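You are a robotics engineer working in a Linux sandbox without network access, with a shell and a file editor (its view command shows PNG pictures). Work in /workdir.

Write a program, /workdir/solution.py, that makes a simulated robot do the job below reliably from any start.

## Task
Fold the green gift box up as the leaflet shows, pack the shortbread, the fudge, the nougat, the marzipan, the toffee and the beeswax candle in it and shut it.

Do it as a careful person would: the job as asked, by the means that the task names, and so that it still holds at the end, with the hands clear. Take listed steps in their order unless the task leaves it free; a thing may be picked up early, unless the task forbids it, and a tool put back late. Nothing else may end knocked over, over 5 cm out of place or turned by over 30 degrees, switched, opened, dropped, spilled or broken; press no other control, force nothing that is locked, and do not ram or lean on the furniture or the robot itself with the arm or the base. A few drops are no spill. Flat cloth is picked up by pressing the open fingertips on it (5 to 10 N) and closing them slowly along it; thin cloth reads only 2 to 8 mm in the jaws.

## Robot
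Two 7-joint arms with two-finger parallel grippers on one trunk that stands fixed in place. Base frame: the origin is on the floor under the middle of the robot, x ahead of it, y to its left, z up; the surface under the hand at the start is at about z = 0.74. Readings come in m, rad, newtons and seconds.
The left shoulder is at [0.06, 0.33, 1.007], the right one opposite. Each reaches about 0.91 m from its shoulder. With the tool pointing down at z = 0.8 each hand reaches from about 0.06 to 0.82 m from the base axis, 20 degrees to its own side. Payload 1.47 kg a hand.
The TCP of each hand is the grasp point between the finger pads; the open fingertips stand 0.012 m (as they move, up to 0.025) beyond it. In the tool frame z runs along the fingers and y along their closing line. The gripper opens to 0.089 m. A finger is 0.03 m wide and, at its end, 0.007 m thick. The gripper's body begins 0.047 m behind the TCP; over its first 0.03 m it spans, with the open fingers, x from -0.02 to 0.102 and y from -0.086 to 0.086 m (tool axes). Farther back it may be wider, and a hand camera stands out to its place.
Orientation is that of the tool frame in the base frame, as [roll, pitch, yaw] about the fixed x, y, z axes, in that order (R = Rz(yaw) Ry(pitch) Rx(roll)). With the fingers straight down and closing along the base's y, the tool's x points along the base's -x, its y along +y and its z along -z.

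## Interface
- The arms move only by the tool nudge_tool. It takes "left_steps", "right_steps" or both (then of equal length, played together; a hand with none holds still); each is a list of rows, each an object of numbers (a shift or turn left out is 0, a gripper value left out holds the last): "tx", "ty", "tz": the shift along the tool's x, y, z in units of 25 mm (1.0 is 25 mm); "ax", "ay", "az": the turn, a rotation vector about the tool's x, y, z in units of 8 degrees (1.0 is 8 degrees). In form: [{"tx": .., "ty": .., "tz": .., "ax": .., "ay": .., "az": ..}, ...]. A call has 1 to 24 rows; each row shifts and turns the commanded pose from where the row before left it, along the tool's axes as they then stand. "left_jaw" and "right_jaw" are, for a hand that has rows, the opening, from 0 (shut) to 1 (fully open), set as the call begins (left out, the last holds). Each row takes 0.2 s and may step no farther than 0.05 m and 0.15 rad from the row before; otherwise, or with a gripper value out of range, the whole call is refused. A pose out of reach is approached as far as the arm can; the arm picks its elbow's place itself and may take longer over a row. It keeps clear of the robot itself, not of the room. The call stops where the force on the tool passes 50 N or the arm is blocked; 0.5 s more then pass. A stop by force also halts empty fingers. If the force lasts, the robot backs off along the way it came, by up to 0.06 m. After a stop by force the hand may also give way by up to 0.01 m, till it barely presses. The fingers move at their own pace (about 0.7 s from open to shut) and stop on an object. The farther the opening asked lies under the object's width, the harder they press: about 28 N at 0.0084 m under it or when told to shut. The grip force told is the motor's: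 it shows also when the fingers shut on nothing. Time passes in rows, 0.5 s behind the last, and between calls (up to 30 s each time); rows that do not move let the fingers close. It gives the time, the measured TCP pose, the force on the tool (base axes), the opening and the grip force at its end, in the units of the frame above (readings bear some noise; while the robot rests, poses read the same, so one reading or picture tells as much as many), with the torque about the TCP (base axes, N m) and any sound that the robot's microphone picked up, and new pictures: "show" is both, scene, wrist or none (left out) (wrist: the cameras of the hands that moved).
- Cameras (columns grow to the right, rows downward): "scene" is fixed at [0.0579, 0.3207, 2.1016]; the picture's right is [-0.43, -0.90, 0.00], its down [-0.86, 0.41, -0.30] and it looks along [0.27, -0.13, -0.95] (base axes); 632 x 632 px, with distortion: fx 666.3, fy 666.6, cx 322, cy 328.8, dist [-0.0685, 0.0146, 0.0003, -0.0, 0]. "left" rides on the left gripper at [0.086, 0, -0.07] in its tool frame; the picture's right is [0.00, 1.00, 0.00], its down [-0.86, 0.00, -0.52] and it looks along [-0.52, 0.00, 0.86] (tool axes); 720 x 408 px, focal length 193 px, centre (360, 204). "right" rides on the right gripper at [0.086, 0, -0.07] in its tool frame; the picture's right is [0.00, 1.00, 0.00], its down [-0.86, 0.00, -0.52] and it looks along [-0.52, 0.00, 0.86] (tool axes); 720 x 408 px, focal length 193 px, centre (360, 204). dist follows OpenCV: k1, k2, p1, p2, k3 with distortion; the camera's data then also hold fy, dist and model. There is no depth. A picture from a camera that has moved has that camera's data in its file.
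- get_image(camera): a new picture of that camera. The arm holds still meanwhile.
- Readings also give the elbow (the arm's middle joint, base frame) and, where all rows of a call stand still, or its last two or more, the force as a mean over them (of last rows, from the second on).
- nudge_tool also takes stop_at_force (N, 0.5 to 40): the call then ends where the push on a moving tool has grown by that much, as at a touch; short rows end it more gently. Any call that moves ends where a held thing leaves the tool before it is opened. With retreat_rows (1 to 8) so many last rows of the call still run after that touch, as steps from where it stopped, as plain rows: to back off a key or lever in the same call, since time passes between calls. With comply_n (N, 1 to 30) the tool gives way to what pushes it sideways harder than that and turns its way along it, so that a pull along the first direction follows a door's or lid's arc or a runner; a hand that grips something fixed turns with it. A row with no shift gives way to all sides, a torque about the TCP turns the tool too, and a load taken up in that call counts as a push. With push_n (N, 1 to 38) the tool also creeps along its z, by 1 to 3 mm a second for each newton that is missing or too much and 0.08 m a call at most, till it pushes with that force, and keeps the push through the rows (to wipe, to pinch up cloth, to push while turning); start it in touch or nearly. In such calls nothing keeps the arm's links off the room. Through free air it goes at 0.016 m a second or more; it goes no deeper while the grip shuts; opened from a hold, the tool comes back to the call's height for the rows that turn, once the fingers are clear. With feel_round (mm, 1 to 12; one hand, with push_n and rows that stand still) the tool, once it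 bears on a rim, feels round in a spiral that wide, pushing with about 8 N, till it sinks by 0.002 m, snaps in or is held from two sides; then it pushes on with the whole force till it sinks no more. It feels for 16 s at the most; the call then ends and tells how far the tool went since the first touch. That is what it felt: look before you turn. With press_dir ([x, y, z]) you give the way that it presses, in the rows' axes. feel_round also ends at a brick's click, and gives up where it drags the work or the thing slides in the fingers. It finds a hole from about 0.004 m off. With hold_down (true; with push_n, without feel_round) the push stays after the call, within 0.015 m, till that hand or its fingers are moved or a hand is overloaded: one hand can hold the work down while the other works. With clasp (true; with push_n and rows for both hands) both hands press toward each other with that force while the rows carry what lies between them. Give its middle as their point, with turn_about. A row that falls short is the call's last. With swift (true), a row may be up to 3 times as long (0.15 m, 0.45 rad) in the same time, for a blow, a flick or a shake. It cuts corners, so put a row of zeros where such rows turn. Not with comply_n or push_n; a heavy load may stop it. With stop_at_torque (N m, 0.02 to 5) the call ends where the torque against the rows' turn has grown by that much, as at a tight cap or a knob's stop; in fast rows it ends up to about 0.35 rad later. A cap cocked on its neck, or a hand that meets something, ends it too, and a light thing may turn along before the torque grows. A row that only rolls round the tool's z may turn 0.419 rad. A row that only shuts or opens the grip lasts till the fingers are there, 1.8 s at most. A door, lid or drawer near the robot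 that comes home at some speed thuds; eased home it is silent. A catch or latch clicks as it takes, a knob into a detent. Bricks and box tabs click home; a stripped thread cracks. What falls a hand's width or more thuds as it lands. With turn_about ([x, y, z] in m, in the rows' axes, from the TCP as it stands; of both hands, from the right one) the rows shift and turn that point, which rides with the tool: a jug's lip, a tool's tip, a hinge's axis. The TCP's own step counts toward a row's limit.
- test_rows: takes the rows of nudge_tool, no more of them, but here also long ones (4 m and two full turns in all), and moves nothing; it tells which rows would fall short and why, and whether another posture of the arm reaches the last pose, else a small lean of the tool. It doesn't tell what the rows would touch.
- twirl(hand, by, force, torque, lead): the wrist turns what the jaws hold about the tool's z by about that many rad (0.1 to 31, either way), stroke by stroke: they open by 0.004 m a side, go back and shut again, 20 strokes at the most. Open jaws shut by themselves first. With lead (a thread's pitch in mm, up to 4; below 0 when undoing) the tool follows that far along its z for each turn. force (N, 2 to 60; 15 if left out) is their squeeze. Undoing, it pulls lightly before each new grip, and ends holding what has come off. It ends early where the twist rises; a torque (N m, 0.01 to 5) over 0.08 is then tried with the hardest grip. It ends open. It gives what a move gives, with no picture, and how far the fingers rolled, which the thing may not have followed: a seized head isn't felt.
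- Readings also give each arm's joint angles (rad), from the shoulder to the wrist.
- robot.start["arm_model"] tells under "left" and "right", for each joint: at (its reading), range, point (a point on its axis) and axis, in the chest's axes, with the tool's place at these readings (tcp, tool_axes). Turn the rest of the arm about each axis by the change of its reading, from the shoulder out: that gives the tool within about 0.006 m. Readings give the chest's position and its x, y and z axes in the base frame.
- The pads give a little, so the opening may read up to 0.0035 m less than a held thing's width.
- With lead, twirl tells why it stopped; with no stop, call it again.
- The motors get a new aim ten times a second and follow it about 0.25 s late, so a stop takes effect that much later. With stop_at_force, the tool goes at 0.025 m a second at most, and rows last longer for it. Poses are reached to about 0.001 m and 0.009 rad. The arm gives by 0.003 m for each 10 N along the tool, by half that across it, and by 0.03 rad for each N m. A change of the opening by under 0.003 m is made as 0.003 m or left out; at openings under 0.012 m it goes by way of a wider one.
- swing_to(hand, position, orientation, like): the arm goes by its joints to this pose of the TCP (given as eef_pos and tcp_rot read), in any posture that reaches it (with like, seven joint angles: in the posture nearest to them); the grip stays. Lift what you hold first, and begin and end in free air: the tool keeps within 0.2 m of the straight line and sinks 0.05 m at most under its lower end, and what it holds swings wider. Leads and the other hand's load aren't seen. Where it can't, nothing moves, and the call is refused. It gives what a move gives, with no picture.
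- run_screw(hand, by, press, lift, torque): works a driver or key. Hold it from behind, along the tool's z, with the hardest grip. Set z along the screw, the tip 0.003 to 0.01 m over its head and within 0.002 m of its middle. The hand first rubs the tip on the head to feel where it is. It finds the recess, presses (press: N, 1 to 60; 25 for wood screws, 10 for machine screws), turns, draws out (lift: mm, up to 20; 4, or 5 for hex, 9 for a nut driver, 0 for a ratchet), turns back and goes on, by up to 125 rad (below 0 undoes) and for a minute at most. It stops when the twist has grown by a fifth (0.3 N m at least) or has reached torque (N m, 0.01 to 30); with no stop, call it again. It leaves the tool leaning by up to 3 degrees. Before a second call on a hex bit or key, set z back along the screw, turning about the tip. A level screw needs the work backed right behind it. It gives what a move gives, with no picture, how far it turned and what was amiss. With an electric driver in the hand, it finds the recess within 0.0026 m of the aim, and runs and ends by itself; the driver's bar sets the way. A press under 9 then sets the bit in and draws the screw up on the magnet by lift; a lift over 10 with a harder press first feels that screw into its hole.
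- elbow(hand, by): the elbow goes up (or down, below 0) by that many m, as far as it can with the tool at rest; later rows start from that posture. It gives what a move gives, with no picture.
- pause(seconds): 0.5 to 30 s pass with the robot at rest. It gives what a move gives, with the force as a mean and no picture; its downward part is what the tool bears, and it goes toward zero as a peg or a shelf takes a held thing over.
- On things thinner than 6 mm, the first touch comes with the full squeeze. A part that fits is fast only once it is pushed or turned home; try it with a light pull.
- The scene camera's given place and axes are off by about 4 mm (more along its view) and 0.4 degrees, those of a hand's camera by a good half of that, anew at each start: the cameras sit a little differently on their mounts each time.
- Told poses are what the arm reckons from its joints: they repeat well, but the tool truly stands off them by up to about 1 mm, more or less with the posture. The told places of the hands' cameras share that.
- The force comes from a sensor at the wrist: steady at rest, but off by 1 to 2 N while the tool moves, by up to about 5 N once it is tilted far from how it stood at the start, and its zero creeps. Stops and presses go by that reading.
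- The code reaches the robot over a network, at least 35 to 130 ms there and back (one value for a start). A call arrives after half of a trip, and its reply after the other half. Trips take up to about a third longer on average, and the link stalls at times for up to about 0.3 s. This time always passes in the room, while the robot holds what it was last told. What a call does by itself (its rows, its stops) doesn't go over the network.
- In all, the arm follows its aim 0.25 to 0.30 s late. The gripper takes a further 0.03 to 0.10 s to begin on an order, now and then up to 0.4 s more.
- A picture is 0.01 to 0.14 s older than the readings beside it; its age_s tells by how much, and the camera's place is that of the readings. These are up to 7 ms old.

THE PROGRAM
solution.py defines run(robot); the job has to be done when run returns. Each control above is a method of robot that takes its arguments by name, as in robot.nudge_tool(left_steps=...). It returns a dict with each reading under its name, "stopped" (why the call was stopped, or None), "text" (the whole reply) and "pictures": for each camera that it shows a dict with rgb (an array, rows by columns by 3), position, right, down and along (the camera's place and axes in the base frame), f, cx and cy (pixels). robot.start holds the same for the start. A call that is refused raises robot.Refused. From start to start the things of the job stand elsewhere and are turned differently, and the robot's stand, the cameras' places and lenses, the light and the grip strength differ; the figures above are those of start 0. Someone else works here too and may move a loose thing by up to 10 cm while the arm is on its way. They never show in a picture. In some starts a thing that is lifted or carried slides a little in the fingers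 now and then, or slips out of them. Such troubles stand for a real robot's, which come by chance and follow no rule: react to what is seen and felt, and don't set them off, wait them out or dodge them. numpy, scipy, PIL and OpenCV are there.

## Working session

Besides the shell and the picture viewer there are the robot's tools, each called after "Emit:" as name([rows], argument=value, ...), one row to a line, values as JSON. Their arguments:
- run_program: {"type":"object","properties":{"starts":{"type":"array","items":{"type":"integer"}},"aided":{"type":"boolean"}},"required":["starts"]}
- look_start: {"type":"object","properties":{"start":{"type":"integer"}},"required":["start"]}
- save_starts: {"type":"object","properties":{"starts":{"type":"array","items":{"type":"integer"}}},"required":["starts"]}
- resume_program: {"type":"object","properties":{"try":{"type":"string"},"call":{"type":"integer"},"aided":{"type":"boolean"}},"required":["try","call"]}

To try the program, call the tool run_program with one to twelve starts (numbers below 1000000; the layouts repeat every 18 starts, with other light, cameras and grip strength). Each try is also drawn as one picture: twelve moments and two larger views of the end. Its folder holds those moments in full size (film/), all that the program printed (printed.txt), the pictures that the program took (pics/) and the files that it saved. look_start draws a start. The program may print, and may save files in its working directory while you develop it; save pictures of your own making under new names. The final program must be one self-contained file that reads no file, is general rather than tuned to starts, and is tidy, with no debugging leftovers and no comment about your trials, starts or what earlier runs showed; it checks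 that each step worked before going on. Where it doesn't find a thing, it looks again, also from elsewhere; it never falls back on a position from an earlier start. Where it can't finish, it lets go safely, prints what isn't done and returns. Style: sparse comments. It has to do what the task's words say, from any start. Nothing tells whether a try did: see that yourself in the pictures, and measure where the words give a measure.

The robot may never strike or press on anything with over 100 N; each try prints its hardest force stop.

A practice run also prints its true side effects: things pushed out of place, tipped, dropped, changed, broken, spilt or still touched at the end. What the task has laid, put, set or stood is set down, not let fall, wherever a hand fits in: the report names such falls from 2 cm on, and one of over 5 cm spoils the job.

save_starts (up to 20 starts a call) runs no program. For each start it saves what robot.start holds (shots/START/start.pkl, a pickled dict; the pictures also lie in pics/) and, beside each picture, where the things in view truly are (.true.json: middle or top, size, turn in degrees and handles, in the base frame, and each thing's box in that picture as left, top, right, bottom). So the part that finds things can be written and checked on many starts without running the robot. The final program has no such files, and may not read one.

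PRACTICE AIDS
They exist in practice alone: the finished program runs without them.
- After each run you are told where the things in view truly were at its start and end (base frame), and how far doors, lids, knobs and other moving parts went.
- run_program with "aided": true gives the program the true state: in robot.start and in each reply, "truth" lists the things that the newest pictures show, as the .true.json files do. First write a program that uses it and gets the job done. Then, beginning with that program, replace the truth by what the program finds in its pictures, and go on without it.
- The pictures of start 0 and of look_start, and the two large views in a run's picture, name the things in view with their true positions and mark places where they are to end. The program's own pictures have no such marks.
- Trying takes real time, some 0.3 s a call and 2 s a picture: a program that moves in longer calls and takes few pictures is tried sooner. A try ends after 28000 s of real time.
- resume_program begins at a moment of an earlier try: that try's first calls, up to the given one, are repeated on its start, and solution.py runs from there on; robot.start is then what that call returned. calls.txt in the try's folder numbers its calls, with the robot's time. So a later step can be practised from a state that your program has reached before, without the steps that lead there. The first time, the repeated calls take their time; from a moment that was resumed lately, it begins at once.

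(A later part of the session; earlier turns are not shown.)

Emit:
run_program(starts=[300,301,302,303,304,305,306,307,308,309,310,311])

```text
start 300: the program ran to its end; ended at 751 s after 464 calls; force stops 0; side effects: none; picture: runs/082_start300/film.png
truly, at the start (base frame, m): green gift box middle [0.497, 0.208, 0.741], turned -12.0 degrees; shortbread middle [0.459, -0.217, 0.75], turned -113.0 degrees; green gift box inside top [0.498, 0.209, 0.743], turned -12.0 degrees; fudge middle [0.636, -0.121, 0.75], turned -25.0 degrees; nougat middle [0.522, -0.073, 0.75], turned 42.0 degrees; marzipan middle [0.622, -0.041, 0.749], turned 75.0 degrees; toffee middle [0.447, -0.083, 0.749], turned -173.0 degrees; beeswax candle middle [0.578, -0.196, 0.75], turned 88.0 degrees; orange flat plug middle [0.595, -0.304, 0.745], turned -85.0 degrees; orange round plug middle [0.6, -0.35, 0.746], turned -85.0 degrees; orange charging lead middle [0.499, -0.336, 0.742]; red flat plug middle [0.604, -0.404, 0.745], turned -85.0 degrees; green gift box front wall middle [0.477, 0.109, 0.741], turned to -0.0 degrees (shut 90.0, open 0.0); green gift box wall top middle [0.471, 0.082, 0.741], turned to -0.0 degrees (shut 90.0, open 0.0); green gift box left front ear middle [0.358, 0.132, 0.741], turned to -0.0 degrees (shut 90.0, open 0.0); green gift box inner wall middle [0.466, 0.056, 0.741], turned to -0.0 degrees (shut 90.0, open 0.0)
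truly, at the end (base frame, m): green gift box middle [0.464, 0.051, 0.741], turned 6.0 degrees; orange charging lead middle [0.499, -0.336, 0.742]; green gift box wall top middle [0.471, -0.023, 0.79], turned to 87.5 degrees (shut 90.0, open 0.0); green gift box front wall middle [0.472, -0.026, 0.766], turned to 89.4 degrees (shut 90.0, open 0.0); red charging lead middle [0.508, -0.436, 0.742]; green gift box inner wall middle [0.471, -0.019, 0.766], turned to 91.7 degrees (shut 90.0, open 0.0); green gift box lid flap middle [0.47, -0.014, 0.771], turned to 87.3 degrees (shut 90.0, open 0.0); orange flat plug middle [0.595, -0.304, 0.745], turned -85.0 degrees; orange round plug middle [0.6, -0.35, 0.746], turned -85.0 degrees; green gift box left side middle [0.368, 0.041, 0.766], turned to 89.2 degrees (shut 90.0, open 0.0); green gift box left lid wing middle [0.373, 0.046, 0.772], turned to 93.7 degrees (shut 90.0, open 0.0); green gift box right front ear middle [0.538, -0.016, 0.766], turned to 89.6 degrees (shut 90.0, open 0.0); red flat plug middle [0.604, -0.404, 0.745], turned -85.0 degrees; green gift box lid middle [0.463, 0.058, 0.79], turned to 92.2 degrees (shut 90.0, open 0.0); red round plug middle [0.609, -0.449, 0.746], turned -85.0 degrees; green gift box right lid wing middle [0.554, 0.063, 0.772], turned to 92.8 degrees (shut 90.0, open 0.0)
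truly, parts that move: green gift box front wall turns from 90 (shut) to 0 (open) degrees: -0 at the start, -0 to 91.2 on the way, 89.4 at the end; green gift box wall top turns from 90 (shut) to 0 (open) degrees: -0 at the start, -0 to 89.9 on the way, 87.5 at the end; green gift box left front ear turns from 90 (shut) to 0 (open) degrees: -0 at the start, -71.3 to 157.9 on the way, 89.6 at the end; green gift box inner wall turns from 90 (shut) to 0 (open) degrees: -0 at the start, -0 to 127.1 on the way, 91.7 at the end; green gift box left side turns from 90 (shut) to 0 (open) degrees: -0 at the start, -0 to 158.7 on the way, 89.2 at the end; green gift box back wall turns from 90 (shut) to 0 (open) degrees: -0 at the start, -0.1 to 90.5 on the way, 87.3 at the end; green gift box left back ear turns from 90 (shut) to 0 (open) degrees: 0 at the start, -71.2 to 171.1 on the way, 89.4 at the end; green gift box left lid wing turns from 90 (shut) to 0 (open) degrees: 0 at the start, -0.1 to 168.5 on the way, 93.7 at the end

start 301: the program ran to its end; ended at 835 s after 497 calls; force stops 0; side effects: none; picture: runs/082_start301/film.png
truly, at the start (base frame, m): green gift box middle [0.426, 0.218, 0.741], turned 33.0 degrees; shortbread middle [0.474, -0.091, 0.75], turned -49.0 degrees; green gift box inside top [0.425, 0.219, 0.743], turned 33.0 degrees; fudge middle [0.443, -0.168, 0.75], turned -14.0 degrees; nougat middle [0.389, -0.022, 0.75], turned -4.0 degrees; marzipan middle [0.366, -0.129, 0.749], turned -66.0 degrees; toffee middle [0.516, -0.004, 0.749], turned 85.0 degrees; beeswax candle middle [0.554, -0.142, 0.75], turned 58.0 degrees; green gift box right side middle [0.528, 0.283, 0.741], turned to 0.0 degrees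 (shut 90.0, open 0.0); orange flat plug middle [0.517, -0.28, 0.745], turned -85.0 degrees; orange round plug middle [0.521, -0.326, 0.746], turned -85.0 degrees; green gift box back wall middle [0.372, 0.302, 0.741], turned to -0.0 degrees (shut 90.0, open 0.0); green gift box right back ear middle [0.473, 0.367, 0.741], turned to 0.0 degrees (shut 90.0, open 0.0); green gift box front wall middle [0.481, 0.133, 0.741], turned to -0.0 degrees (shut 90.0, open 0.0); green gift box right front ear middle [0.583, 0.197, 0.741], turned to -0.0 degrees (shut 90.0, open 0.0); orange charging lead middle [0.42, -0.311, 0.742]
truly, at the end (base frame, m): green gift box middle [0.451, 0.104, 0.741], turned 10.0 degrees; orange charging lead middle [0.42, -0.311, 0.742]; orange flat plug middle [0.517, -0.28, 0.745], turned -85.0 degrees; red charging lead middle [0.428, -0.411, 0.742]; orange round plug middle [0.521, -0.326, 0.746], turned -85.0 degrees; red flat plug middle [0.525, -0.38, 0.745], turned -85.0 degrees; red round plug middle [0.529, -0.425, 0.746], turned -85.0 degrees; green gift box wall top middle [0.464, 0.032, 0.79], turned to 87.2 degrees (shut 90.0, open 0.0); green gift box front wall middle [0.464, 0.029, 0.766], turned to 89.4 degrees (shut 90.0, open 0.0); yellow flat plug middle [0.533, -0.479, 0.745], turned -85.0 degrees; green gift box inner wall middle [0.463, 0.036, 0.766], turned to 91.9 degrees (shut 90.0, open 0.0); green gift box lid flap middle [0.462, 0.04, 0.771], turned to 87.3 degrees (shut 90.0, open 0.0); green gift box left side middle [0.355, 0.087, 0.766], turned to 89.2 degrees (shut 90.0, open 0.0); green gift box left lid wing middle [0.36, 0.092, 0.772], turned to 92.8 degrees (shut 90.0, open 0.0); green gift box right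 front ear middle [0.53, 0.044, 0.766], turned to 89.6 degrees (shut 90.0, open 0.0); green gift box back wall middle [0.437, 0.181, 0.766], turned to 87.3 degrees (shut 90.0, open 0.0)
truly, parts that move: green gift box right side turns from 90 (shut) to 0 (open) degrees: 0 at the start, 0 to 158.1 on the way, 89.2 at the end; green gift box back wall turns from 90 (shut) to 0 (open) degrees: -0 at the start, -0.1 to 90.5 on the way, 87.3 at the end; green gift box right back ear turns from 90 (shut) to 0 (open) degrees: 0 at the start, -69.3 to 172 on the way, 89.4 at the end; green gift box front wall turns from 90 (shut) to 0 (open) degrees: -0 at the start, -0 to 90.7 on the way, 89.4 at the end; green gift box right front ear turns from 90 (shut) to 0 (open) degrees: -0 at the start, -69.4 to 157.7 on the way, 89.6 at the end; green gift box right lid wing turns from 90 (shut) to 0 (open) degrees: 0 at the start, 0 to 166.6 on the way, 93.7 at the end; green gift box lid turns from 90 (shut) to 0 (open) degrees: -0 at the start, -0.2 to 92.2 on the way, 92.1 at the end; green gift box left lid wing turns from 90 (shut) to 0 (open) degrees: 0 at the start, 0 to 167.2 on the way, 92.8 at the end

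start 302: the program ran to its end; ended at 758 s after 467 calls; force stops 0; side effects: none; picture: runs/082_start302/film.png
truly, at the start (base frame, m): green gift box middle [0.477, 0.208, 0.741], turned -7.0 degrees; shortbread middle [0.353, -0.007, 0.75], turned -55.0 degrees; green gift box inside top [0.477, 0.21, 0.743], turned -7.0 degrees; fudge middle [0.455, -0.045, 0.75], turned -44.0 degrees; nougat middle [0.361, -0.09, 0.75], turned -2.0 degrees; marzipan middle [0.393, -0.211, 0.749], turned 175.0 degrees; toffee middle [0.495, -0.186, 0.749], turned -158.0 degrees; beeswax candle middle [0.574, -0.012, 0.75], turned -28.0 degrees; green gift box front wall middle [0.464, 0.108, 0.741], turned to -0.0 degrees (shut 90.0, open 0.0); green gift box wall top middle [0.461, 0.081, 0.741], turned to -0.0 degrees (shut 90.0, open 0.0); green gift box inner wall middle [0.457, 0.054, 0.741], turned to -0.0 degrees (shut 90.0, open 0.0); green gift box left front ear middle [0.344, 0.122, 0.741], turned to -0.0 degrees (shut 90.0, open 0.0); green gift box left side middle [0.357, 0.223, 0.741], turned to -0.0 degrees (shut 90.0, open 0.0); orange flat plug middle [0.492, -0.277, 0.745], turned -91.0 degrees; orange charging lead middle [0.392, -0.298, 0.742]; green gift box right front ear middle [0.583, 0.091, 0.741], turned to -0.0 degrees (shut 90.0, open 0.0)
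truly, at the end (base frame, m): green gift box middle [0.468, 0.1, 0.741], turned 7.0 degrees; orange charging lead middle [0.392, -0.298, 0.742]; orange flat plug middle [0.492, -0.277, 0.745], turned -91.0 degrees; orange round plug middle [0.491, -0.323, 0.746], turned -91.0 degrees; red charging lead middle [0.391, -0.398, 0.742]; red flat plug middle [0.49, -0.377, 0.745], turned -91.0 degrees; red round plug middle [0.489, -0.423, 0.746], turned -91.0 degrees; yellow flat plug middle [0.488, -0.477, 0.745], turned -91.0 degrees; green gift box wall top middle [0.478, 0.027, 0.79], turned to 86.7 degrees (shut 90.0, open 0.0); green gift box front wall middle [0.478, 0.024, 0.766], turned to 89.4 degrees (shut 90.0, open 0.0); green gift box inner wall middle [0.477, 0.031, 0.766], turned to 92.4 degrees (shut 90.0, open 0.0); green gift box lid flap middle [0.477, 0.035, 0.771], turned to 87.5 degrees (shut 90.0, open 0.0); green gift box left side middle [0.372, 0.088, 0.766], turned to 89.1 degrees (shut 90.0, open 0.0); green gift box left lid wing middle [0.377, 0.092, 0.772], turned to 92.5 degrees (shut 90.0, open 0.0); green gift box right front ear middle [0.545, 0.036, 0.766], turned to 89.6 degrees (shut 90.0, open 0.0); green gift box lid middle [0.467, 0.107, 0.79], turned to 92.0 degrees (shut 90.0, open 0.0)
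truly, parts that move: green gift box front wall turns from 90 (shut) to 0 (open) degrees: -0 at the start, -0 to 90.9 on the way, 89.4 at the end; green gift box wall top turns from 90 (shut) to 0 (open) degrees: -0 at the start, -0 to 87.4 on the way, 86.7 at the end; green gift box inner wall turns from 90 (shut) to 0 (open) degrees: -0 at the start, -0 to 125.9 on the way, 92.4 at the end; green gift box left front ear turns from 90 (shut) to 0 (open) degrees: -0 at the start, -72 to 158 on the way, 89.6 at the end; green gift box left side turns from 90 (shut) to 0 (open) degrees: -0 at the start, -0 to 158.9 on the way, 89.1 at the end; green gift box right front ear turns from 90 (shut) to 0 (open) degrees: -0 at the start, -68.5 to 156.5 on the way, 89.6 at the end; green gift box back wall turns from 90 (shut) to 0 (open) degrees: -0 at the start, -0.2 to 90.5 on the way, 87.3 at the end; green gift box left back ear turns from 90 (shut) to 0 (open) degrees: 0 at the start, -72 to 172 on the way, 89.4 at the end

start 303: the program ran to its end; ended at 926 s after 545 calls; force stops 0; side effects: none; picture: runs/082_start303/film.png
truly, at the start (base frame, m): green gift box middle [0.452, 0.079, 0.741], turned -24.0 degrees; shortbread middle [0.416, -0.241, 0.75], turned 169.0 degrees; green gift box inside top [0.452, 0.081, 0.743], turned -24.0 degrees; fudge middle [0.328, -0.165, 0.75], turned 46.0 degrees; nougat middle [0.376, -0.299, 0.75], turned 12.0 degrees; marzipan middle [0.474, -0.158, 0.749], turned 22.0 degrees; toffee middle [0.498, -0.289, 0.749], turned -83.0 degrees; beeswax candle middle [0.548, -0.173, 0.75], turned 122.0 degrees; orange charging lead middle [0.348, -0.421, 0.742]; orange flat plug middle [0.448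, -0.405, 0.745], turned -94.0 degrees; green gift box inner wall middle [0.389, -0.062, 0.741], turned to -0.0 degrees (shut 90.0, open 0.0); orange round plug middle [0.445, -0.451, 0.746], turned -94.0 degrees; green gift box wall top middle [0.4, -0.038, 0.741], turned to -0.0 degrees (shut 90.0, open 0.0); green gift box left side middle [0.341, 0.128, 0.741], turned to -0.0 degrees (shut 90.0, open 0.0); green gift box front wall middle [0.411, -0.013, 0.741], turned to -0.0 degrees (shut 90.0, open 0.0); green gift box left front ear middle [0.3, 0.034, 0.741], turned to -0.0 degrees (shut 90.0, open 0.0)
truly, at the end (base frame, m): orange charging lead middle [0.348, -0.421, 0.742]; orange flat plug middle [0.448, -0.405, 0.745], turned -94.0 degrees; green gift box wall top middle [0.46, -0.04, 0.79], turned to 86.3 degrees (shut 90.0, open 0.0); green gift box front wall middle [0.46, -0.043, 0.766], turned to 89.4 degrees (shut 90.0, open 0.0); orange round plug middle [0.445, -0.451, 0.746], turned -94.0 degrees; green gift box inner wall middle [0.459, -0.036, 0.766], turned to 92.9 degrees (shut 90.0, open 0.0); green gift box lid flap middle [0.459, -0.031, 0.771], turned to 87.5 degrees (shut 90.0, open 0.0); green gift box right front ear middle [0.527, -0.034, 0.766], turned to 89.6 degrees (shut 90.0, open 0.0); green gift box left side middle [0.357, 0.026, 0.766], turned to 89.2 degrees (shut 90.0, open 0.0); green gift box left lid wing middle [0.363, 0.03, 0.772], turned to 93.1 degrees (shut 90.0, open 0.0); red flat plug middle [0.441, -0.505, 0.745], turned -94.0 degrees; red charging lead middle [0.341, -0.521, 0.742]; green gift box lid middle [0.453, 0.041, 0.79], turned to 92.0 degrees (shut 90.0, open 0.0); brushroll leaflet middle [0.695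, -0.261, 0.873], turned 86.0 degrees; red round plug middle [0.438, -0.551, 0.746], turned -94.0 degrees; green gift box right lid wing middle [0.544, 0.045, 0.772], turned to 93.0 degrees (shut 90.0, open 0.0)
truly, parts that move: green gift box inner wall turns from 90 (shut) to 0 (open) degrees: -0 at the start, -0 to 125.5 on the way, 92.9 at the end; green gift box wall top turns from 90 (shut) to 0 (open) degrees: -0 at the start, -0 to 88.7 on the way, 86.3 at the end; green gift box left side turns from 90 (shut) to 0 (open) degrees: -0 at the start, -0 to 158.8 on the way, 89.2 at the end; green gift box front wall turns from 90 (shut) to 0 (open) degrees: -0 at the start, -0 to 90.7 on the way, 89.4 at the end; green gift box left front ear turns from 90 (shut) to 0 (open) degrees: -0 at the start, -71.7 to 157.3 on the way, 89.6 at the end; green gift box back wall turns from 90 (shut) to 0 (open) degrees: -0 at the start, -0.2 to 90.5 on the way, 87.3 at the end; green gift box left back ear turns from 90 (shut) to 0 (open) degrees: 0 at the start, -71.7 to 172 on the way, 89.4 at the end; green gift box left lid wing turns from 90 (shut) to 0 (open) degrees: 0 at the start, 0 to 167.6 on the way, 93.1 at the end

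start 304: the program ran to its end; ended at 763 s after 473 calls; force stops 0; side effects: none; picture: runs/082_start304/film.png
truly, at the start (base frame, m): green gift box middle [0.551, 0.208, 0.741], turned 0.0 degrees; shortbread middle [0.464, -0.029, 0.75], turned 80.0 degrees; green gift box inside top [0.551, 0.21, 0.743], turned 0.0 degrees; fudge middle [0.589, -0.153, 0.75], turned 135.0 degrees; nougat middle [0.405, -0.154, 0.75], turned 107.0 degrees; marzipan middle [0.493, -0.173, 0.749], turned 4.0 degrees; toffee middle [0.613, -0.02, 0.749], turned -144.0 degrees; beeswax candle middle [0.538, 0.0, 0.75], turned -54.0 degrees; orange flat plug middle [0.513, -0.281, 0.745], turned -96.0 degrees; orange round plug middle [0.509, -0.327, 0.746], turned -96.0 degrees; red flat plug middle [0.504, -0.381, 0.745], turned -96.0 degrees; orange charging lead middle [0.413, -0.294, 0.742]; red round plug middle [0.499, -0.427, 0.746], turned -96.0 degrees; red charging lead middle [0.403, -0.394, 0.742]; green gift box left side middle [0.431, 0.207, 0.741], turned to -0.0 degrees (shut 90.0, open 0.0); yellow flat plug middle [0.494, -0.48, 0.745], turned -96.0 degrees
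truly, at the end (base frame, m): green gift box middle [0.524, 0.117, 0.741], turned 5.0 degrees; orange charging lead middle [0.413, -0.294, 0.742]; red charging lead middle [0.403, -0.394, 0.742]; orange flat plug middle [0.513, -0.281, 0.745], turned -96.0 degrees; orange round plug middle [0.509, -0.327, 0.746], turned -96.0 degrees; red flat plug middle [0.504, -0.381, 0.745], turned -96.0 degrees; red round plug middle [0.499, -0.427, 0.746], turned -96.0 degrees; yellow flat plug middle [0.494, -0.48, 0.745], turned -96.0 degrees; green gift box wall top middle [0.53, 0.044, 0.79], turned to 86.7 degrees (shut 90.0, open 0.0); green gift box front wall middle [0.531, 0.041, 0.766], turned to 89.4 degrees (shut 90.0, open 0.0); green gift box inner wall middle [0.53, 0.048, 0.766], turned to 92.4 degrees (shut 90.0, open 0.0); green gift box lid flap middle [0.53, 0.052, 0.771], turned to 87.4 degrees (shut 90.0, open 0.0); green gift box left side middle [0.427, 0.108, 0.766], turned to 89.1 degrees (shut 90.0, open 0.0); green gift box left lid wing middle [0.432, 0.113, 0.772], turned to 91.8 degrees (shut 90.0, open 0.0); green gift box back wall middle [0.517, 0.195, 0.766], turned to 87.3 degrees (shut 90.0, open 0.0); green gift box right front ear middle [0.598, 0.05, 0.766], turned to 89.6 degrees (shut 90.0, open 0.0)
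truly, parts that move: green gift box left side turns from 90 (shut) to 0 (open) degrees: -0 at the start, -0 to 158.1 on the way, 89.1 at the end; green gift box left front ear turns from 90 (shut) to 0 (open) degrees: -0 at the start, -69.5 to 158.1 on the way, 89.6 at the end; green gift box left back ear turns from 90 (shut) to 0 (open) degrees: 0 at the start, -69.4 to 172 on the way, 89.4 at the end; green gift box left lid wing turns from 90 (shut) to 0 (open) degrees: 0 at the start, 0 to 165.2 on the way, 91.8 at the end; green gift box back wall turns from 90 (shut) to 0 (open) degrees: 0 at the start, -0.1 to 90.5 on the way, 87.3 at the end; green gift box lid turns from 90 (shut) to 0 (open) degrees: 0 at the start, 0 to 92.1 on the way, 92.1 at the end; green gift box lid flap turns from 90 (shut) to 0 (open) degrees: 0 at the start, 0 to 103.4 on the way, 87.4 at the end; green gift box right lid wing turns from 90 (shut) to 0 (open) degrees: 0 at the start, 0 to 167.2 on the way, 94 at the end

start 305: the program ran to its end; ended at 841 s after 504 calls; force stops 0; side effects: none; picture: runs/082_start305/film.png
truly, at the start (base frame, m): green gift box middle [0.4, 0.229, 0.741], turned 2.0 degrees; shortbread middle [0.398, -0.234, 0.75], turned 108.0 degrees; green gift box inside top [0.4, 0.23, 0.743], turned 2.0 degrees; fudge middle [0.319, -0.107, 0.75], turned -61.0 degrees; nougat middle [0.514, -0.124, 0.75], turned 62.0 degrees; marzipan middle [0.348, -0.012, 0.749], turned 172.0 degrees; toffee middle [0.322, -0.212, 0.749], turned 161.0 degrees; beeswax candle middle [0.395, -0.095, 0.75], turned 140.0 degrees; orange flat plug middle [0.433, -0.292, 0.745], turned -89.0 degrees; green gift box front wall middle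 [0.404, 0.128, 0.741], turned to -0.0 degrees (shut 90.0, open 0.0); green gift box wall top middle [0.405, 0.101, 0.741], turned to -0.0 degrees (shut 90.0, open 0.0); green gift box inner wall middle [0.406, 0.074, 0.741], turned to -0.0 degrees (shut 90.0, open 0.0); green gift box right front ear middle [0.525, 0.131, 0.741], turned to -0.0 degrees (shut 90.0, open 0.0); orange round plug middle [0.434, -0.338, 0.746], turned -89.0 degrees; brushroll leaflet middle [0.666, -0.126, 0.873], turned 91.0 degrees; orange charging lead middle [0.334, -0.316, 0.742]
truly, at the end (base frame, m): green gift box middle [0.407, 0.105, 0.741], turned 5.0 degrees; orange charging lead middle [0.334, -0.316, 0.742]; orange flat plug middle [0.433, -0.292, 0.745], turned -89.0 degrees; orange round plug middle [0.434, -0.338, 0.746], turned -89.0 degrees; red flat plug middle [0.435, -0.392, 0.745], turned -89.0 degrees; red charging lead middle [0.336, -0.417, 0.742]; red round plug middle [0.436, -0.438, 0.746], turned -89.0 degrees; yellow flat plug middle [0.437, -0.492, 0.745], turned -89.0 degrees; green gift box wall top middle [0.414, 0.031, 0.79], turned to 87.5 degrees (shut 90.0, open 0.0); green gift box front wall middle [0.414, 0.028, 0.766], turned to 89.4 degrees (shut 90.0, open 0.0); green gift box inner wall middle [0.413, 0.035, 0.766], turned to 91.6 degrees (shut 90.0, open 0.0); green gift box lid flap middle [0.413, 0.04, 0.771], turned to 87.3 degrees (shut 90.0, open 0.0); brushroll leaflet middle [0.666, -0.126, 0.873], turned 91.0 degrees; green gift box right front ear middle [0.481, 0.038, 0.766], turned to 89.6 degrees (shut 90.0, open 0.0); green gift box left side middle [0.311, 0.096, 0.766], turned to 89.2 degrees (shut 90.0, open 0.0); green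 gift box left lid wing middle [0.316, 0.1, 0.772], turned to 92.0 degrees (shut 90.0, open 0.0)
truly, parts that move: green gift box front wall turns from 90 (shut) to 0 (open) degrees: -0 at the start, -0 to 90.6 on the way, 89.4 at the end; green gift box wall top turns from 90 (shut) to 0 (open) degrees: -0 at the start, -0 to 88.2 on the way, 87.5 at the end; green gift box inner wall turns from 90 (shut) to 0 (open) degrees: -0 at the start, -0 to 127.3 on the way, 91.6 at the end; green gift box right front ear turns from 90 (shut) to 0 (open) degrees: -0 at the start, -70.4 to 157.9 on the way, 89.6 at the end; green gift box right side turns from 90 (shut) to 0 (open) degrees: 0 at the start, 0 to 158.5 on the way, 89.2 at the end; green gift box right back ear turns from 90 (shut) to 0 (open) degrees: 0 at the start, -70.4 to 172 on the way, 89.4 at the end; green gift box back wall turns from 90 (shut) to 0 (open) degrees: -0 at the start, -0.1 to 90.5 on the way, 87.3 at the end; green gift box right lid wing turns from 90 (shut) to 0 (open) degrees: 0 at the start, 0 to 167.7 on the way, 94.5 at the end

start 306: the program ran to its end; ended at 793 s after 472 calls; force stops 0; side effects: none; picture: runs/082_start306/film.png
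truly, at the start (base frame, m): green gift box middle [0.46, 0.267, 0.741], turned -1.0 degrees; shortbread middle [0.56, 0.055, 0.75], turned 16.0 degrees; green gift box inside top [0.46, 0.269, 0.743], turned -1.0 degrees; fudge middle [0.412, -0.015, 0.75], turned -56.0 degrees; nougat middle [0.354, 0.07, 0.75], turned 158.0 degrees; marzipan middle [0.368, -0.113, 0.749], turned 147.0 degrees; toffee middle [0.466, -0.151, 0.749], turned -55.0 degrees; beeswax candle middle [0.502, -0.041, 0.75], turned 131.0 degrees; green gift box front wall middle [0.458, 0.166, 0.741], turned to -0.0 degrees (shut 90.0, open 0.0); green gift box back wall middle [0.462, 0.368, 0.741], turned to -0.0 degrees (shut 90.0, open 0.0); green gift box right side middle [0.581, 0.264, 0.741], turned to 0.0 degrees (shut 90.0, open 0.0); green gift box wall top middle [0.457, 0.139, 0.741], turned to -0.0 degrees (shut 90.0, open 0.0); green gift box left side middle [0.34, 0.27, 0.741], turned to -0.0 degrees (shut 90.0, open 0.0); green gift box inner wall middle [0.457, 0.112, 0.741], turned to -0.0 degrees (shut 90.0, open 0.0); green gift box right front ear middle [0.578, 0.162, 0.741], turned to -0.0 degrees (shut 90.0, open 0.0); green gift box right back ear middle [0.583, 0.364, 0.741], turned to 0.0 degrees (shut 90.0, open 0.0)
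truly, at the end (base frame, m): green gift box middle [0.484, 0.159, 0.741], turned 12.0 degrees; orange charging lead middle [0.447, -0.252, 0.742]; red charging lead middle [0.458, -0.352, 0.742]; orange flat plug middle [0.543, -0.219, 0.745], turned -84.0 degrees; orange round plug middle [0.548, -0.265, 0.746], turned -84.0 degrees; red flat plug middle [0.554, -0.318, 0.745], turned -84.0 degrees; red round plug middle [0.559, -0.364, 0.746], turned -84.0 degrees; yellow flat plug middle [0.564, -0.418, 0.745], turned -84.0 degrees; green gift box back wall middle [0.468, 0.235, 0.766], turned to 87.3 degrees (shut 90.0, open 0.0); green gift box left back ear middle [0.401, 0.216, 0.766], turned to 89.4 degrees (shut 90.0, open 0.0); green gift box right back ear middle [0.538, 0.245, 0.766], turned to 89.4 degrees (shut 90.0, open 0.0); gift box leaflet middle [0.714, 0.408, 0.873], turned -82.0 degrees; green gift box wall top middle [0.499, 0.087, 0.79], turned to 87.3 degrees (shut 90.0, open 0.0); green gift box front wall middle [0.5, 0.083, 0.766], turned to 89.4 degrees (shut 90.0, open 0.0); green gift box inner wall middle [0.498, 0.09, 0.766], turned to 91.9 degrees (shut 90.0, open 0.0); green gift box lid flap middle [0.497, 0.095, 0.771], turned to 87.4 degrees (shut 90.0, open 0.0)
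truly, parts that move: green gift box front wall turns from 90 (shut) to 0 (open) degrees: -0 at the start, -0 to 90.6 on the way, 89.4 at the end; green gift box back wall turns from 90 (shut) to 0 (open) degrees: -0 at the start, -0.9 to 90.5 on the way, 87.3 at the end; green gift box right side turns from 90 (shut) to 0 (open) degrees: 0 at the start, 0 to 158.2 on the way, 89.2 at the end; green gift box wall top turns from 90 (shut) to 0 (open) degrees: -0 at the start, -0 to 88 on the way, 87.3 at the end; green gift box left side turns from 90 (shut) to 0 (open) degrees: -0 at the start, -0 to 158.6 on the way, 89.2 at the end; green gift box inner wall turns from 90 (shut) to 0 (open) degrees: -0 at the start, -0 to 126.5 on the way, 91.9 at the end; green gift box right front ear turns from 90 (shut) to 0 (open) degrees: -0 at the start, -69.5 to 156.8 on the way, 89.6 at the end; green gift box right back ear turns from 90 (shut) to 0 (open) degrees: 0 at the start, -69.5 to 172 on the way, 89.4 at the end

start 307: the program ran to its end; ended at 737 s after 454 calls; force stops 0; side effects: none; picture: runs/082_start307/film.png
truly, at the start (base frame, m): green gift box middle [0.505, 0.124, 0.741], turned -3.0 degrees; shortbread middle [0.5, -0.26, 0.75], turned -166.0 degrees; green gift box inside top [0.506, 0.126, 0.743], turned -3.0 degrees; fudge middle [0.384, -0.073, 0.75], turned 151.0 degrees; nougat middle [0.407, -0.262, 0.75], turned 117.0 degrees; marzipan middle [0.466, -0.13, 0.749], turned 106.0 degrees; toffee middle [0.534, -0.118, 0.749], turned 14.0 degrees; beeswax candle middle [0.572, -0.193, 0.75], turned 70.0 degrees; orange round plug middle [0.538, -0.403, 0.746], turned -86.0 degrees; orange flat plug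 middle [0.535, -0.357, 0.745], turned -86.0 degrees; red flat plug middle [0.541, -0.457, 0.745], turned -86.0 degrees; orange charging lead middle [0.437, -0.386, 0.742]; red round plug middle [0.544, -0.502, 0.746], turned -86.0 degrees; red charging lead middle [0.444, -0.486, 0.742]; green gift box left side middle [0.385, 0.132, 0.741], turned to 0.0 degrees (shut 90.0, open 0.0); yellow flat plug middle [0.547, -0.556, 0.745], turned -86.0 degrees
truly, at the end (base frame, m): green gift box middle [0.473, 0.047, 0.741], turned 6.0 degrees; orange charging lead middle [0.437, -0.386, 0.742]; orange flat plug middle [0.535, -0.357, 0.745], turned -86.0 degrees; green gift box wall top middle [0.48, -0.026, 0.79], turned to 87.6 degrees (shut 90.0, open 0.0); orange round plug middle [0.538, -0.403, 0.746], turned -86.0 degrees; green gift box front wall middle [0.481, -0.03, 0.766], turned to 89.4 degrees (shut 90.0, open 0.0); green gift box inner wall middle [0.48, -0.023, 0.766], turned to 91.5 degrees (shut 90.0, open 0.0); green gift box lid flap middle [0.48, -0.018, 0.771], turned to 87.4 degrees (shut 90.0, open 0.0); red charging lead middle [0.444, -0.486, 0.742]; red flat plug middle [0.541, -0.457, 0.745], turned -86.0 degrees; green gift box left side middle [0.377, 0.037, 0.766], turned to 89.2 degrees (shut 90.0, open 0.0); green gift box left lid wing middle [0.382, 0.042, 0.772], turned to 93.0 degrees (shut 90.0, open 0.0); green gift box right front ear middle [0.548, -0.019, 0.766], turned to 89.6 degrees (shut 90.0, open 0.0); green gift box lid middle [0.472, 0.054, 0.79], turned to 92.2 degrees (shut 90.0, open 0.0); red round plug middle [0.544, -0.502, 0.746], turned -86.0 degrees; green gift box right lid wing middle [0.563, 0.06, 0.772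], turned to 92.0 degrees (shut 90.0, open 0.0)
truly, parts that move: green gift box left side turns from 90 (shut) to 0 (open) degrees: 0 at the start, 0 to 159.4 on the way, 89.2 at the end; green gift box left front ear turns from 90 (shut) to 0 (open) degrees: -0 at the start, -73.7 to 157.6 on the way, 89.6 at the end; green gift box left back ear turns from 90 (shut) to 0 (open) degrees: 0 at the start, -73.7 to 172 on the way, 89.4 at the end; green gift box left lid wing turns from 90 (shut) to 0 (open) degrees: 0 at the start, 0 to 167.6 on the way, 93 at the end; green gift box lid turns from 90 (shut) to 0 (open) degrees: 0 at the start, 0 to 92.2 on the way, 92.2 at the end; green gift box back wall turns from 90 (shut) to 0 (open) degrees: -0 at the start, -0.1 to 90.5 on the way, 87.3 at the end; green gift box lid flap turns from 90 (shut) to 0 (open) degrees: 0 at the start, 0 to 101.6 on the way, 87.4 at the end; green gift box right lid wing turns from 90 (shut) to 0 (open) degrees: 0 at the start, 0 to 165.5 on the way, 92 at the end

start 308: the program ran to its end; ended at 902 s after 534 calls; force stops 1, the hardest at 50 N; side effects: none; picture: runs/082_start308/film.png
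truly, at the start (base frame, m): green gift box middle [0.363, 0.218, 0.741], turned 9.0 degrees; shortbread middle [0.418, -0.008, 0.75], turned -18.0 degrees; green gift box inside top [0.363, 0.22, 0.743], turned 9.0 degrees; fudge middle [0.33, -0.045, 0.75], turned 142.0 degrees; nougat middle [0.365, -0.179, 0.75], turned -70.0 degrees; marzipan middle [0.43, -0.073, 0.749], turned -168.0 degrees; toffee middle [0.435, -0.15, 0.749], turned -155.0 degrees; beeswax candle middle [0.281, -0.147, 0.75], turned 12.0 degrees; green gift box right front ear middle [0.499, 0.136, 0.741], turned to -0.0 degrees (shut 90.0, open 0.0); green gift box front wall middle [0.38, 0.119, 0.741], turned to -0.0 degrees (shut 90.0, open 0.0); green gift box wall top middle [0.384, 0.092, 0.741], turned to -0.0 degrees (shut 90.0, open 0.0); green gift box inner wall middle [0.388, 0.065, 0.741], turned to -0.0 degrees (shut 90.0, open 0.0); green gift box right side middle [0.482, 0.238, 0.741], turned to 0.0 degrees (shut 90.0, open 0.0); brushroll leaflet middle [0.672, -0.061, 0.873], turned 90.0 degrees; orange flat plug middle [0.437, -0.225, 0.745], turned -90.0 degrees; orange round plug middle [0.438, -0.271, 0.746], turned -90.0 degrees
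truly, at the end (base frame, m): orange charging lead middle [0.338, -0.249, 0.742]; orange round plug middle [0.438, -0.271, 0.746], turned -90.0 degrees; orange flat plug middle [0.437, -0.225, 0.745], turned -90.0 degrees; red charging lead middle [0.339, -0.349, 0.742]; red flat plug middle [0.438, -0.325, 0.745], turned -90.0 degrees; red round plug middle [0.439, -0.371, 0.746], turned -90.0 degrees; yellow flat plug middle [0.439, -0.425, 0.745], turned -90.0 degrees; green gift box wall top middle [0.429, -0.019, 0.79], turned to 85.9 degrees (shut 90.0, open 0.0); green gift box front wall middle [0.43, -0.022, 0.766], turned to 89.4 degrees (shut 90.0, open 0.0); green gift box inner wall middle [0.429, -0.015, 0.766], turned to 93.3 degrees (shut 90.0, open 0.0); green gift box lid flap middle [0.428, -0.01, 0.771], turned to 87.4 degrees (shut 90.0, open 0.0); green gift box right front ear middle [0.497, -0.011, 0.766], turned to 89.6 degrees (shut 90.0, open 0.0); green gift box left side middle [0.325, 0.043, 0.766], turned to 89.2 degrees (shut 90.0, open 0.0); green gift box left lid wing middle [0.33, 0.048, 0.772], turned to 92.3 degrees (shut 90.0, open 0.0); green gift box lid middle [0.42, 0.062, 0.79], turned to 92.1 degrees (shut 90.0, open 0.0); brushroll leaflet middle [0.672, -0.061, 0.873], turned 90.0 degrees
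truly, parts that move: green gift box right front ear turns from 90 (shut) to 0 (open) degrees: -0 at the start, -72.2 to 157.9 on the way, 89.6 at the end; green gift box front wall turns from 90 (shut) to 0 (open) degrees: -0 at the start, -0 to 90.6 on the way, 89.4 at the end; green gift box wall top turns from 90 (shut) to 0 (open) degrees: -0 at the start, -0.7 to 88 on the way, 85.9 at the end; green gift box inner wall turns from 90 (shut) to 0 (open) degrees: -0 at the start, -0 to 125 on the way, 93.3 at the end; green gift box right side turns from 90 (shut) to 0 (open) degrees: 0 at the start, 0 to 159 on the way, 89.2 at the end; green gift box right back ear turns from 90 (shut) to 0 (open) degrees: 0 at the start, -72.2 to 172 on the way, 89.4 at the end; green gift box back wall turns from 90 (shut) to 0 (open) degrees: -0 at the start, -0.5 to 90.5 on the way, 87.3 at the end; green gift box right lid wing turns from 90 (shut) to 0 (open) degrees: 0 at the start, 0 to 168.3 on the way, 94.4 at the end

start 309: the program ran to its end; ended at 810 s after 479 calls; force stops 0; side effects: none; picture: runs/082_start309/film.png
truly, at the start (base frame, m): green gift box middle [0.421, 0.12, 0.741], turned 6.0 degrees; shortbread middle [0.309, -0.157, 0.75], turned 174.0 degrees; green gift box inside top [0.421, 0.122, 0.743], turned 6.0 degrees; fudge middle [0.313, -0.075, 0.75], turned -84.0 degrees; nougat middle [0.259, -0.07, 0.75], turned -96.0 degrees; marzipan middle [0.376, -0.163, 0.749], turned 100.0 degrees; toffee middle [0.414, -0.238, 0.749], turned -97.0 degrees; beeswax candle middle [0.287, -0.229, 0.75], turned 101.0 degrees; orange flat plug middle [0.403, -0.343, 0.745], turned -95.0 degrees; orange round plug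 middle [0.4, -0.389, 0.746], turned -95.0 degrees; red flat plug middle [0.395, -0.443, 0.745], turned -95.0 degrees; brushroll leaflet middle [0.652, -0.2, 0.873], turned 85.0 degrees; orange charging lead middle [0.303, -0.358, 0.742]; red round plug middle [0.392, -0.488, 0.746], turned -95.0 degrees; green gift box back wall middle [0.411, 0.221, 0.741], turned to -0.0 degrees (shut 90.0, open 0.0); green gift box right side middle [0.541, 0.132, 0.741], turned to 0.0 degrees (shut 90.0, open 0.0)
truly, at the end (base frame, m): orange flat plug middle [0.403, -0.343, 0.745], turned -95.0 degrees; orange charging lead middle [0.303, -0.358, 0.742]; orange round plug middle [0.4, -0.389, 0.746], turned -95.0 degrees; red flat plug middle [0.395, -0.443, 0.745], turned -95.0 degrees; red charging lead middle [0.295, -0.458, 0.742]; red round plug middle [0.392, -0.488, 0.746], turned -95.0 degrees; green gift box wall top middle [0.459, 0.002, 0.79], turned to 87.6 degrees (shut 90.0, open 0.0); green gift box front wall middle [0.459, -0.002, 0.766], turned to 89.4 degrees (shut 90.0, open 0.0); green gift box inner wall middle [0.458, 0.005, 0.766], turned to 91.6 degrees (shut 90.0, open 0.0); green gift box lid flap middle [0.458, 0.01, 0.771], turned to 87.4 degrees (shut 90.0, open 0.0); brushroll leaflet middle [0.654, -0.201, 0.873], turned 85.0 degrees; yellow flat plug middle [0.387, -0.542, 0.745], turned -95.0 degrees; green gift box right front ear middle [0.526, 0.009, 0.766], turned to 89.6 degrees (shut 90.0, open 0.0); green gift box left side middle [0.354, 0.064, 0.766], turned to 89.2 degrees (shut 90.0, open 0.0); green gift box lid middle [0.45, 0.082, 0.79], turned to 92.1 degrees (shut 90.0, open 0.0); green gift box right lid wing middle [0.541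, 0.089, 0.772], turned to 93.0 degrees (shut 90.0, open 0.0)
truly, parts that move: green gift box back wall turns from 90 (shut) to 0 (open) degrees: -0 at the start, -0.1 to 90.5 on the way, 87.3 at the end; green gift box right side turns from 90 (shut) to 0 (open) degrees: 0 at the start, 0 to 158.3 on the way, 89.2 at the end; green gift box front wall turns from 90 (shut) to 0 (open) degrees: -0 at the start, -0 to 91 on the way, 89.4 at the end; green gift box right back ear turns from 90 (shut) to 0 (open) degrees: 0 at the start, -69.8 to 172 on the way, 89.4 at the end; green gift box right lid wing turns from 90 (shut) to 0 (open) degrees: 0 at the start, 0 to 167.5 on the way, 93 at the end; green gift box lid turns from 90 (shut) to 0 (open) degrees: 0 at the start, -0.1 to 92.1 on the way, 92.1 at the end; green gift box lid flap turns from 90 (shut) to 0 (open) degrees: 0 at the start, 0 to 102.8 on the way, 87.4 at the end; green gift box left lid wing turns from 90 (shut) to 0 (open) degrees: 0 at the start, 0 to 167.5 on the way, 93.2 at the end

start 310: the program ran to its end; ended at 761 s after 462 calls; force stops 0; side effects: none; picture: runs/082_start310/film.png
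truly, at the start (base frame, m): green gift box middle [0.393, 0.248, 0.741], turned -6.0 degrees; shortbread middle [0.273, -0.192, 0.75], turned 72.0 degrees; green gift box inside top [0.394, 0.249, 0.743], turned -6.0 degrees; fudge middle [0.299, -0.007, 0.75], turned -24.0 degrees; nougat middle [0.394, -0.115, 0.75], turned 68.0 degrees; marzipan middle [0.299, -0.088, 0.749], turned -65.0 degrees; toffee middle [0.389, -0.196, 0.749], turned -166.0 degrees; beeswax candle middle [0.446, -0.025, 0.75], turned 1.0 degrees; green gift box right side middle [0.514, 0.236, 0.741], turned to 0.0 degrees (shut 90.0, open 0.0); orange flat plug middle [0.401, -0.261, 0.745], turned -93.0 degrees; green gift box right back ear middle [0.523, 0.336, 0.741], turned to 0.0 degrees (shut 90.0, open 0.0); gift box leaflet middle [0.67, 0.339, 0.873], turned -92.0 degrees; green gift box back wall middle [0.403, 0.348, 0.741], turned to -0.0 degrees (shut 90.0, open 0.0); brushroll leaflet middle [0.645, -0.111, 0.873], turned 87.0 degrees; orange round plug middle [0.399, -0.307, 0.746], turned -93.0 degrees; green gift box right front ear middle [0.504, 0.134, 0.741], turned to -0.0 degrees (shut 90.0, open 0.0)
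truly, at the end (base frame, m): green gift box middle [0.401, 0.109, 0.741], turned 2.0 degrees; orange flat plug middle [0.401, -0.261, 0.745], turned -93.0 degrees; orange round plug middle [0.399, -0.307, 0.746], turned -93.0 degrees; orange charging lead middle [0.301, -0.278, 0.742]; red flat plug middle [0.396, -0.36, 0.745], turned -93.0 degrees; red charging lead middle [0.296, -0.378, 0.742]; red round plug middle [0.394, -0.406, 0.746], turned -93.0 degrees; yellow flat plug middle [0.391, -0.46, 0.745], turned -93.0 degrees; green gift box wall top middle [0.404, 0.035, 0.79], turned to 88.8 degrees (shut 90.0, open 0.0); green gift box front wall middle [0.404, 0.032, 0.766], turned to 89.4 degrees (shut 90.0, open 0.0); green gift box inner wall middle [0.403, 0.039, 0.766], turned to 90.4 degrees (shut 90.0, open 0.0); green gift box lid flap middle [0.403, 0.043, 0.771], turned to 87.3 degrees (shut 90.0, open 0.0); brushroll leaflet middle [0.645, -0.111, 0.873], turned 87.0 degrees; green gift box right front ear middle [0.471, 0.038, 0.766], turned to 89.6 degrees (shut 90.0, open 0.0); gift box leaflet middle [0.67, 0.339, 0.873], turned -92.0 degrees; green gift box back wall middle [0.398, 0.186, 0.766], turned to 87.3 degrees (shut 90.0, open 0.0)
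truly, parts that move: green gift box right side turns from 90 (shut) to 0 (open) degrees: 0 at the start, 0 to 158.5 on the way, 89.3 at the end; green gift box right back ear turns from 90 (shut) to 0 (open) degrees: 0 at the start, -70.4 to 172 on the way, 89.4 at the end; green gift box back wall turns from 90 (shut) to 0 (open) degrees: -0 at the start, -0.3 to 90.5 on the way, 87.3 at the end; green gift box right front ear turns from 90 (shut) to 0 (open) degrees: -0 at the start, -70.4 to 158 on the way, 89.6 at the end; green gift box right lid wing turns from 90 (shut) to 0 (open) degrees: 0 at the start, 0 to 166.3 on the way, 93.5 at the end; green gift box lid turns from 90 (shut) to 0 (open) degrees: 0 at the start, -0.2 to 92.2 on the way, 92.2 at the end; green gift box left lid wing turns from 90 (shut) to 0 (open) degrees: 0 at the start, 0 to 167.4 on the way, 93 at the end; green gift box left back ear turns from 90 (shut) to 0 (open) degrees: 0 at the start, -70.2 to 164.8 on the way, 89.4 at the end

start 311: the program ran to its end; ended at 812 s after 482 calls; force stops 0; side effects: none; picture: runs/082_start311/film.png
truly, at the start (base frame, m): green gift box middle [0.581, 0.22, 0.741], turned 29.0 degrees; shortbread middle [0.499, -0.187, 0.75], turned -46.0 degrees; green gift box inside top [0.58, 0.222, 0.743], turned 29.0 degrees; fudge middle [0.567, -0.1, 0.75], turned 175.0 degrees; nougat middle [0.707, -0.118, 0.75], turned 145.0 degrees; marzipan middle [0.494, -0.011, 0.749], turned -10.0 degrees; toffee middle [0.571, -0.041, 0.749], turned -109.0 degrees; beeswax candle middle [0.708, 0.018, 0.75], turned -120.0 degrees; green gift box left side middle [0.476, 0.162, 0.741], turned to -0.0 degrees (shut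 90.0, open 0.0); green gift box left back ear middle [0.427, 0.25, 0.741], turned to 0.0 degrees (shut 90.0, open 0.0); green gift box left front ear middle [0.525, 0.072, 0.741], turned to -0.0 degrees (shut 90.0, open 0.0); green gift box back wall middle [0.533, 0.309, 0.741], turned to -0.0 degrees (shut 90.0, open 0.0); green gift box left lid wing middle [0.389, 0.342, 0.741], turned to 0.0 degrees (shut 90.0, open 0.0); green gift box front wall middle [0.63, 0.132, 0.741], turned to -0.0 degrees (shut 90.0, open 0.0); orange charging lead middle [0.523, -0.258, 0.742]; green gift box wall top middle [0.643, 0.108, 0.741], turned to -0.0 degrees (shut 90.0, open 0.0)
truly, at the end (base frame, m): green gift box inside top [0.522, 0.119, 0.743], turned 11.0 degrees; orange charging lead middle [0.523, -0.258, 0.742]; red charging lead middle [0.52, -0.358, 0.742]; orange round plug middle [0.622, -0.284, 0.746], turned -92.0 degrees; orange flat plug middle [0.623, -0.238, 0.745], turned -92.0 degrees; red flat plug middle [0.62, -0.338, 0.745], turned -92.0 degrees; red round plug middle [0.618, -0.384, 0.746], turned -92.0 degrees; yellow flat plug middle [0.616, -0.438, 0.745], turned -92.0 degrees; green gift box wall top middle [0.535, 0.045, 0.79], turned to 87.5 degrees (shut 90.0, open 0.0); green gift box front wall middle [0.536, 0.042, 0.766], turned to 89.4 degrees (shut 90.0, open 0.0); green gift box inner wall middle [0.535, 0.049, 0.766], turned to 91.7 degrees (shut 90.0, open 0.0); green gift box lid flap middle [0.534, 0.054, 0.771], turned to 87.4 degrees (shut 90.0, open 0.0); green gift box left side middle [0.427, 0.1, 0.766], turned to 89.2 degrees (shut 90.0, open 0.0); green gift box left lid wing middle [0.432, 0.105, 0.772], turned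 to 93.9 degrees (shut 90.0, open 0.0); green gift box back wall middle [0.508, 0.194, 0.766], turned to 87.3 degrees (shut 90.0, open 0.0); green gift box right front ear middle [0.602, 0.058, 0.766], turned to 89.6 degrees (shut 90.0, open 0.0)
truly, parts that move: green gift box left side turns from 90 (shut) to 0 (open) degrees: -0 at the start, -0 to 158.2 on the way, 89.2 at the end; green gift box left back ear turns from 90 (shut) to 0 (open) degrees: 0 at the start, -69.6 to 172 on the way, 89.4 at the end; green gift box left front ear turns from 90 (shut) to 0 (open) degrees: -0 at the start, -69.6 to 158 on the way, 89.6 at the end; green gift box back wall turns from 90 (shut) to 0 (open) degrees: -0 at the start, -0.1 to 90.5 on the way, 87.3 at the end; green gift box left lid wing turns from 90 (shut) to 0 (open) degrees: 0 at the start, -2.5 to 168.2 on the way, 93.9 at the end; green gift box front wall turns from 90 (shut) to 0 (open) degrees: -0 at the start, -0 to 90.6 on the way, 89.4 at the end; green gift box wall top turns from 90 (shut) to 0 (open) degrees: -0 at the start, -0 to 90 on the way, 87.5 at the end; green gift box lid turns from 90 (shut) to 0 (open) degrees: -0 at the start, -0 to 92.1 on the way, 92.1 at the end
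```

```bash
cd /workdir; for d in runs/082_*; do echo $d printed=$(wc -c < $d/printed.txt) $(ls $d/pics | grep png | wc -l); done; ls runs/082_start300 runs/082_start300/film; ls runs/082_start300/pics | tail -24; tail -45 runs/082_start300/calls.txt | cut -c1-160; cat dev/mont.py; cat dev/pic.py
```

```text
runs/082_start300 printed=0 146
runs/082_start301 printed=0 158
runs/082_start302 printed=0 150
runs/082_start303 printed=0 171
runs/082_start304 printed=0 150
runs/082_start305 printed=0 152
runs/082_start306 printed=0 150
runs/082_start307 printed=0 146
runs/082_start308 printed=0 170
runs/082_start309 printed=0 152
runs/082_start310 printed=0 148
runs/082_start311 printed=0 155
runs/082_start300:
calls.txt
film
film.png
pics
printed.txt
solution.py

runs/082_start300/film:
00_0s.png
01_40s.png
02_65s.png
03_99s.png
04_126s.png
05_177s.png
06_224s.png
07_316s.png
08_396s.png
09_552s.png
10_648s.png
11_751s.png
473_right.json
473_right.png
475_right.json
475_right.png
481_left.json
481_left.png
482_right.json
482_right.png
487_right.json
487_right.png
490_right.json
490_right.png
493_left.json
493_left.png
494_right.json
494_right.png
497_left.json
497_left.png
498_right.json
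498_right.png
512_left.json
512_left.png
513_right.json
513_right.png
420 669.2 s nudge_tool
421 669.2 s get_image
422 675.3 s nudge_tool
423 676.9 s nudge_tool
424 677.0 s get_image
425 679.4 s nudge_tool
426 679.5 s get_image
427 681.6 s nudge_tool
428 683.2 s nudge_tool
429 684.6 s nudge_tool
430 686.9 s nudge_tool
431 687.0 s get_image
432 687.0 s get_image
433 690.0 s nudge_tool
434 692.4 s nudge_tool
435 693.8 s nudge_tool
436 695.4 s nudge_tool
437 695.5 s get_image
438 701.1 s nudge_tool
439 702.5 s nudge_tool
440 702.6 s get_image
441 705.8 s nudge_tool
442 709.0 s nudge_tool
443 709.0 s get_image
444 709.1 s get_image
445 710.7 s nudge_tool
446 712.1 s nudge_tool
447 712.1 s get_image
448 712.2 s get_image
449 714.5 s nudge_tool
450 719.9 s nudge_tool
451 721.3 s nudge_tool
452 722.7 s nudge_tool
453 725.3 s nudge_tool
454 729.0 s nudge_tool
455 730.6 s nudge_tool
456 733.9 s nudge_tool
457 737.0 s nudge_tool
458 738.7 s nudge_tool
459 740.5 s nudge_tool
460 744.0 s pause
461 744.1 s get_image
462 744.2 s get_image
463 748.6 s nudge_tool
464 751.2 s nudge_tool
import sys,glob
from PIL import Image, ImageDraw
def mont(files,out,cols=2,scale=1.0,crop=None):
    ims=[Image.open(f).convert('RGB') for f in files]
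    if crop: ims=[i.crop(crop) for i in ims]
    ims=[i.resize((int(i.width*scale),int(i.height*scale)),Image.LANCZOS) for i in ims]
    w=max(i.width for i in ims); h=max(i.height for i in ims)
    W=Image.new('RGB',(w*cols,h*((len(ims)+cols-1)//cols)))
    for k,(i,f) in enumerate(zip(ims,files)):
        ImageDraw.Draw(i).text((3,3),f.split('/')[-1],fill=(255,255,0)); W.paste(i,((k%cols)*w,(k//cols)*h))
    W.save(out)
if __name__=='__main__':
    import argparse; a=argparse.ArgumentParser(); a.add_argument('f',nargs='+'); a.add_argument('-c',type=int,default=2); a.add_argument('-s',type=float,default=1); a.add_argument('-k',default=None); a.add_argument('-o',default='/workdir/pics/m.png'); a=a.parse_args()
    mont(a.f,a.o,a.c,a.s,tuple(map(int,a.k.split(','))) if a.k else None)
import sys,glob,os
run=sys.argv[1]
calls=[int(l.split()[0]) for l in open(f'/workdir/runs/{run}/calls.txt') if 'get_image' in l]
pics=[p for p in sorted(glob.glob(f'/workdir/runs/{run}/pics/*.png'),key=lambda p:int(os.path.basename(p).split('_')[0])) if not os.path.basename(p).startswith('000')]
m=dict(zip(calls[-len(pics):],pics))
print(' '.join(m[int(a)] for a in sys.argv[2:]))
```

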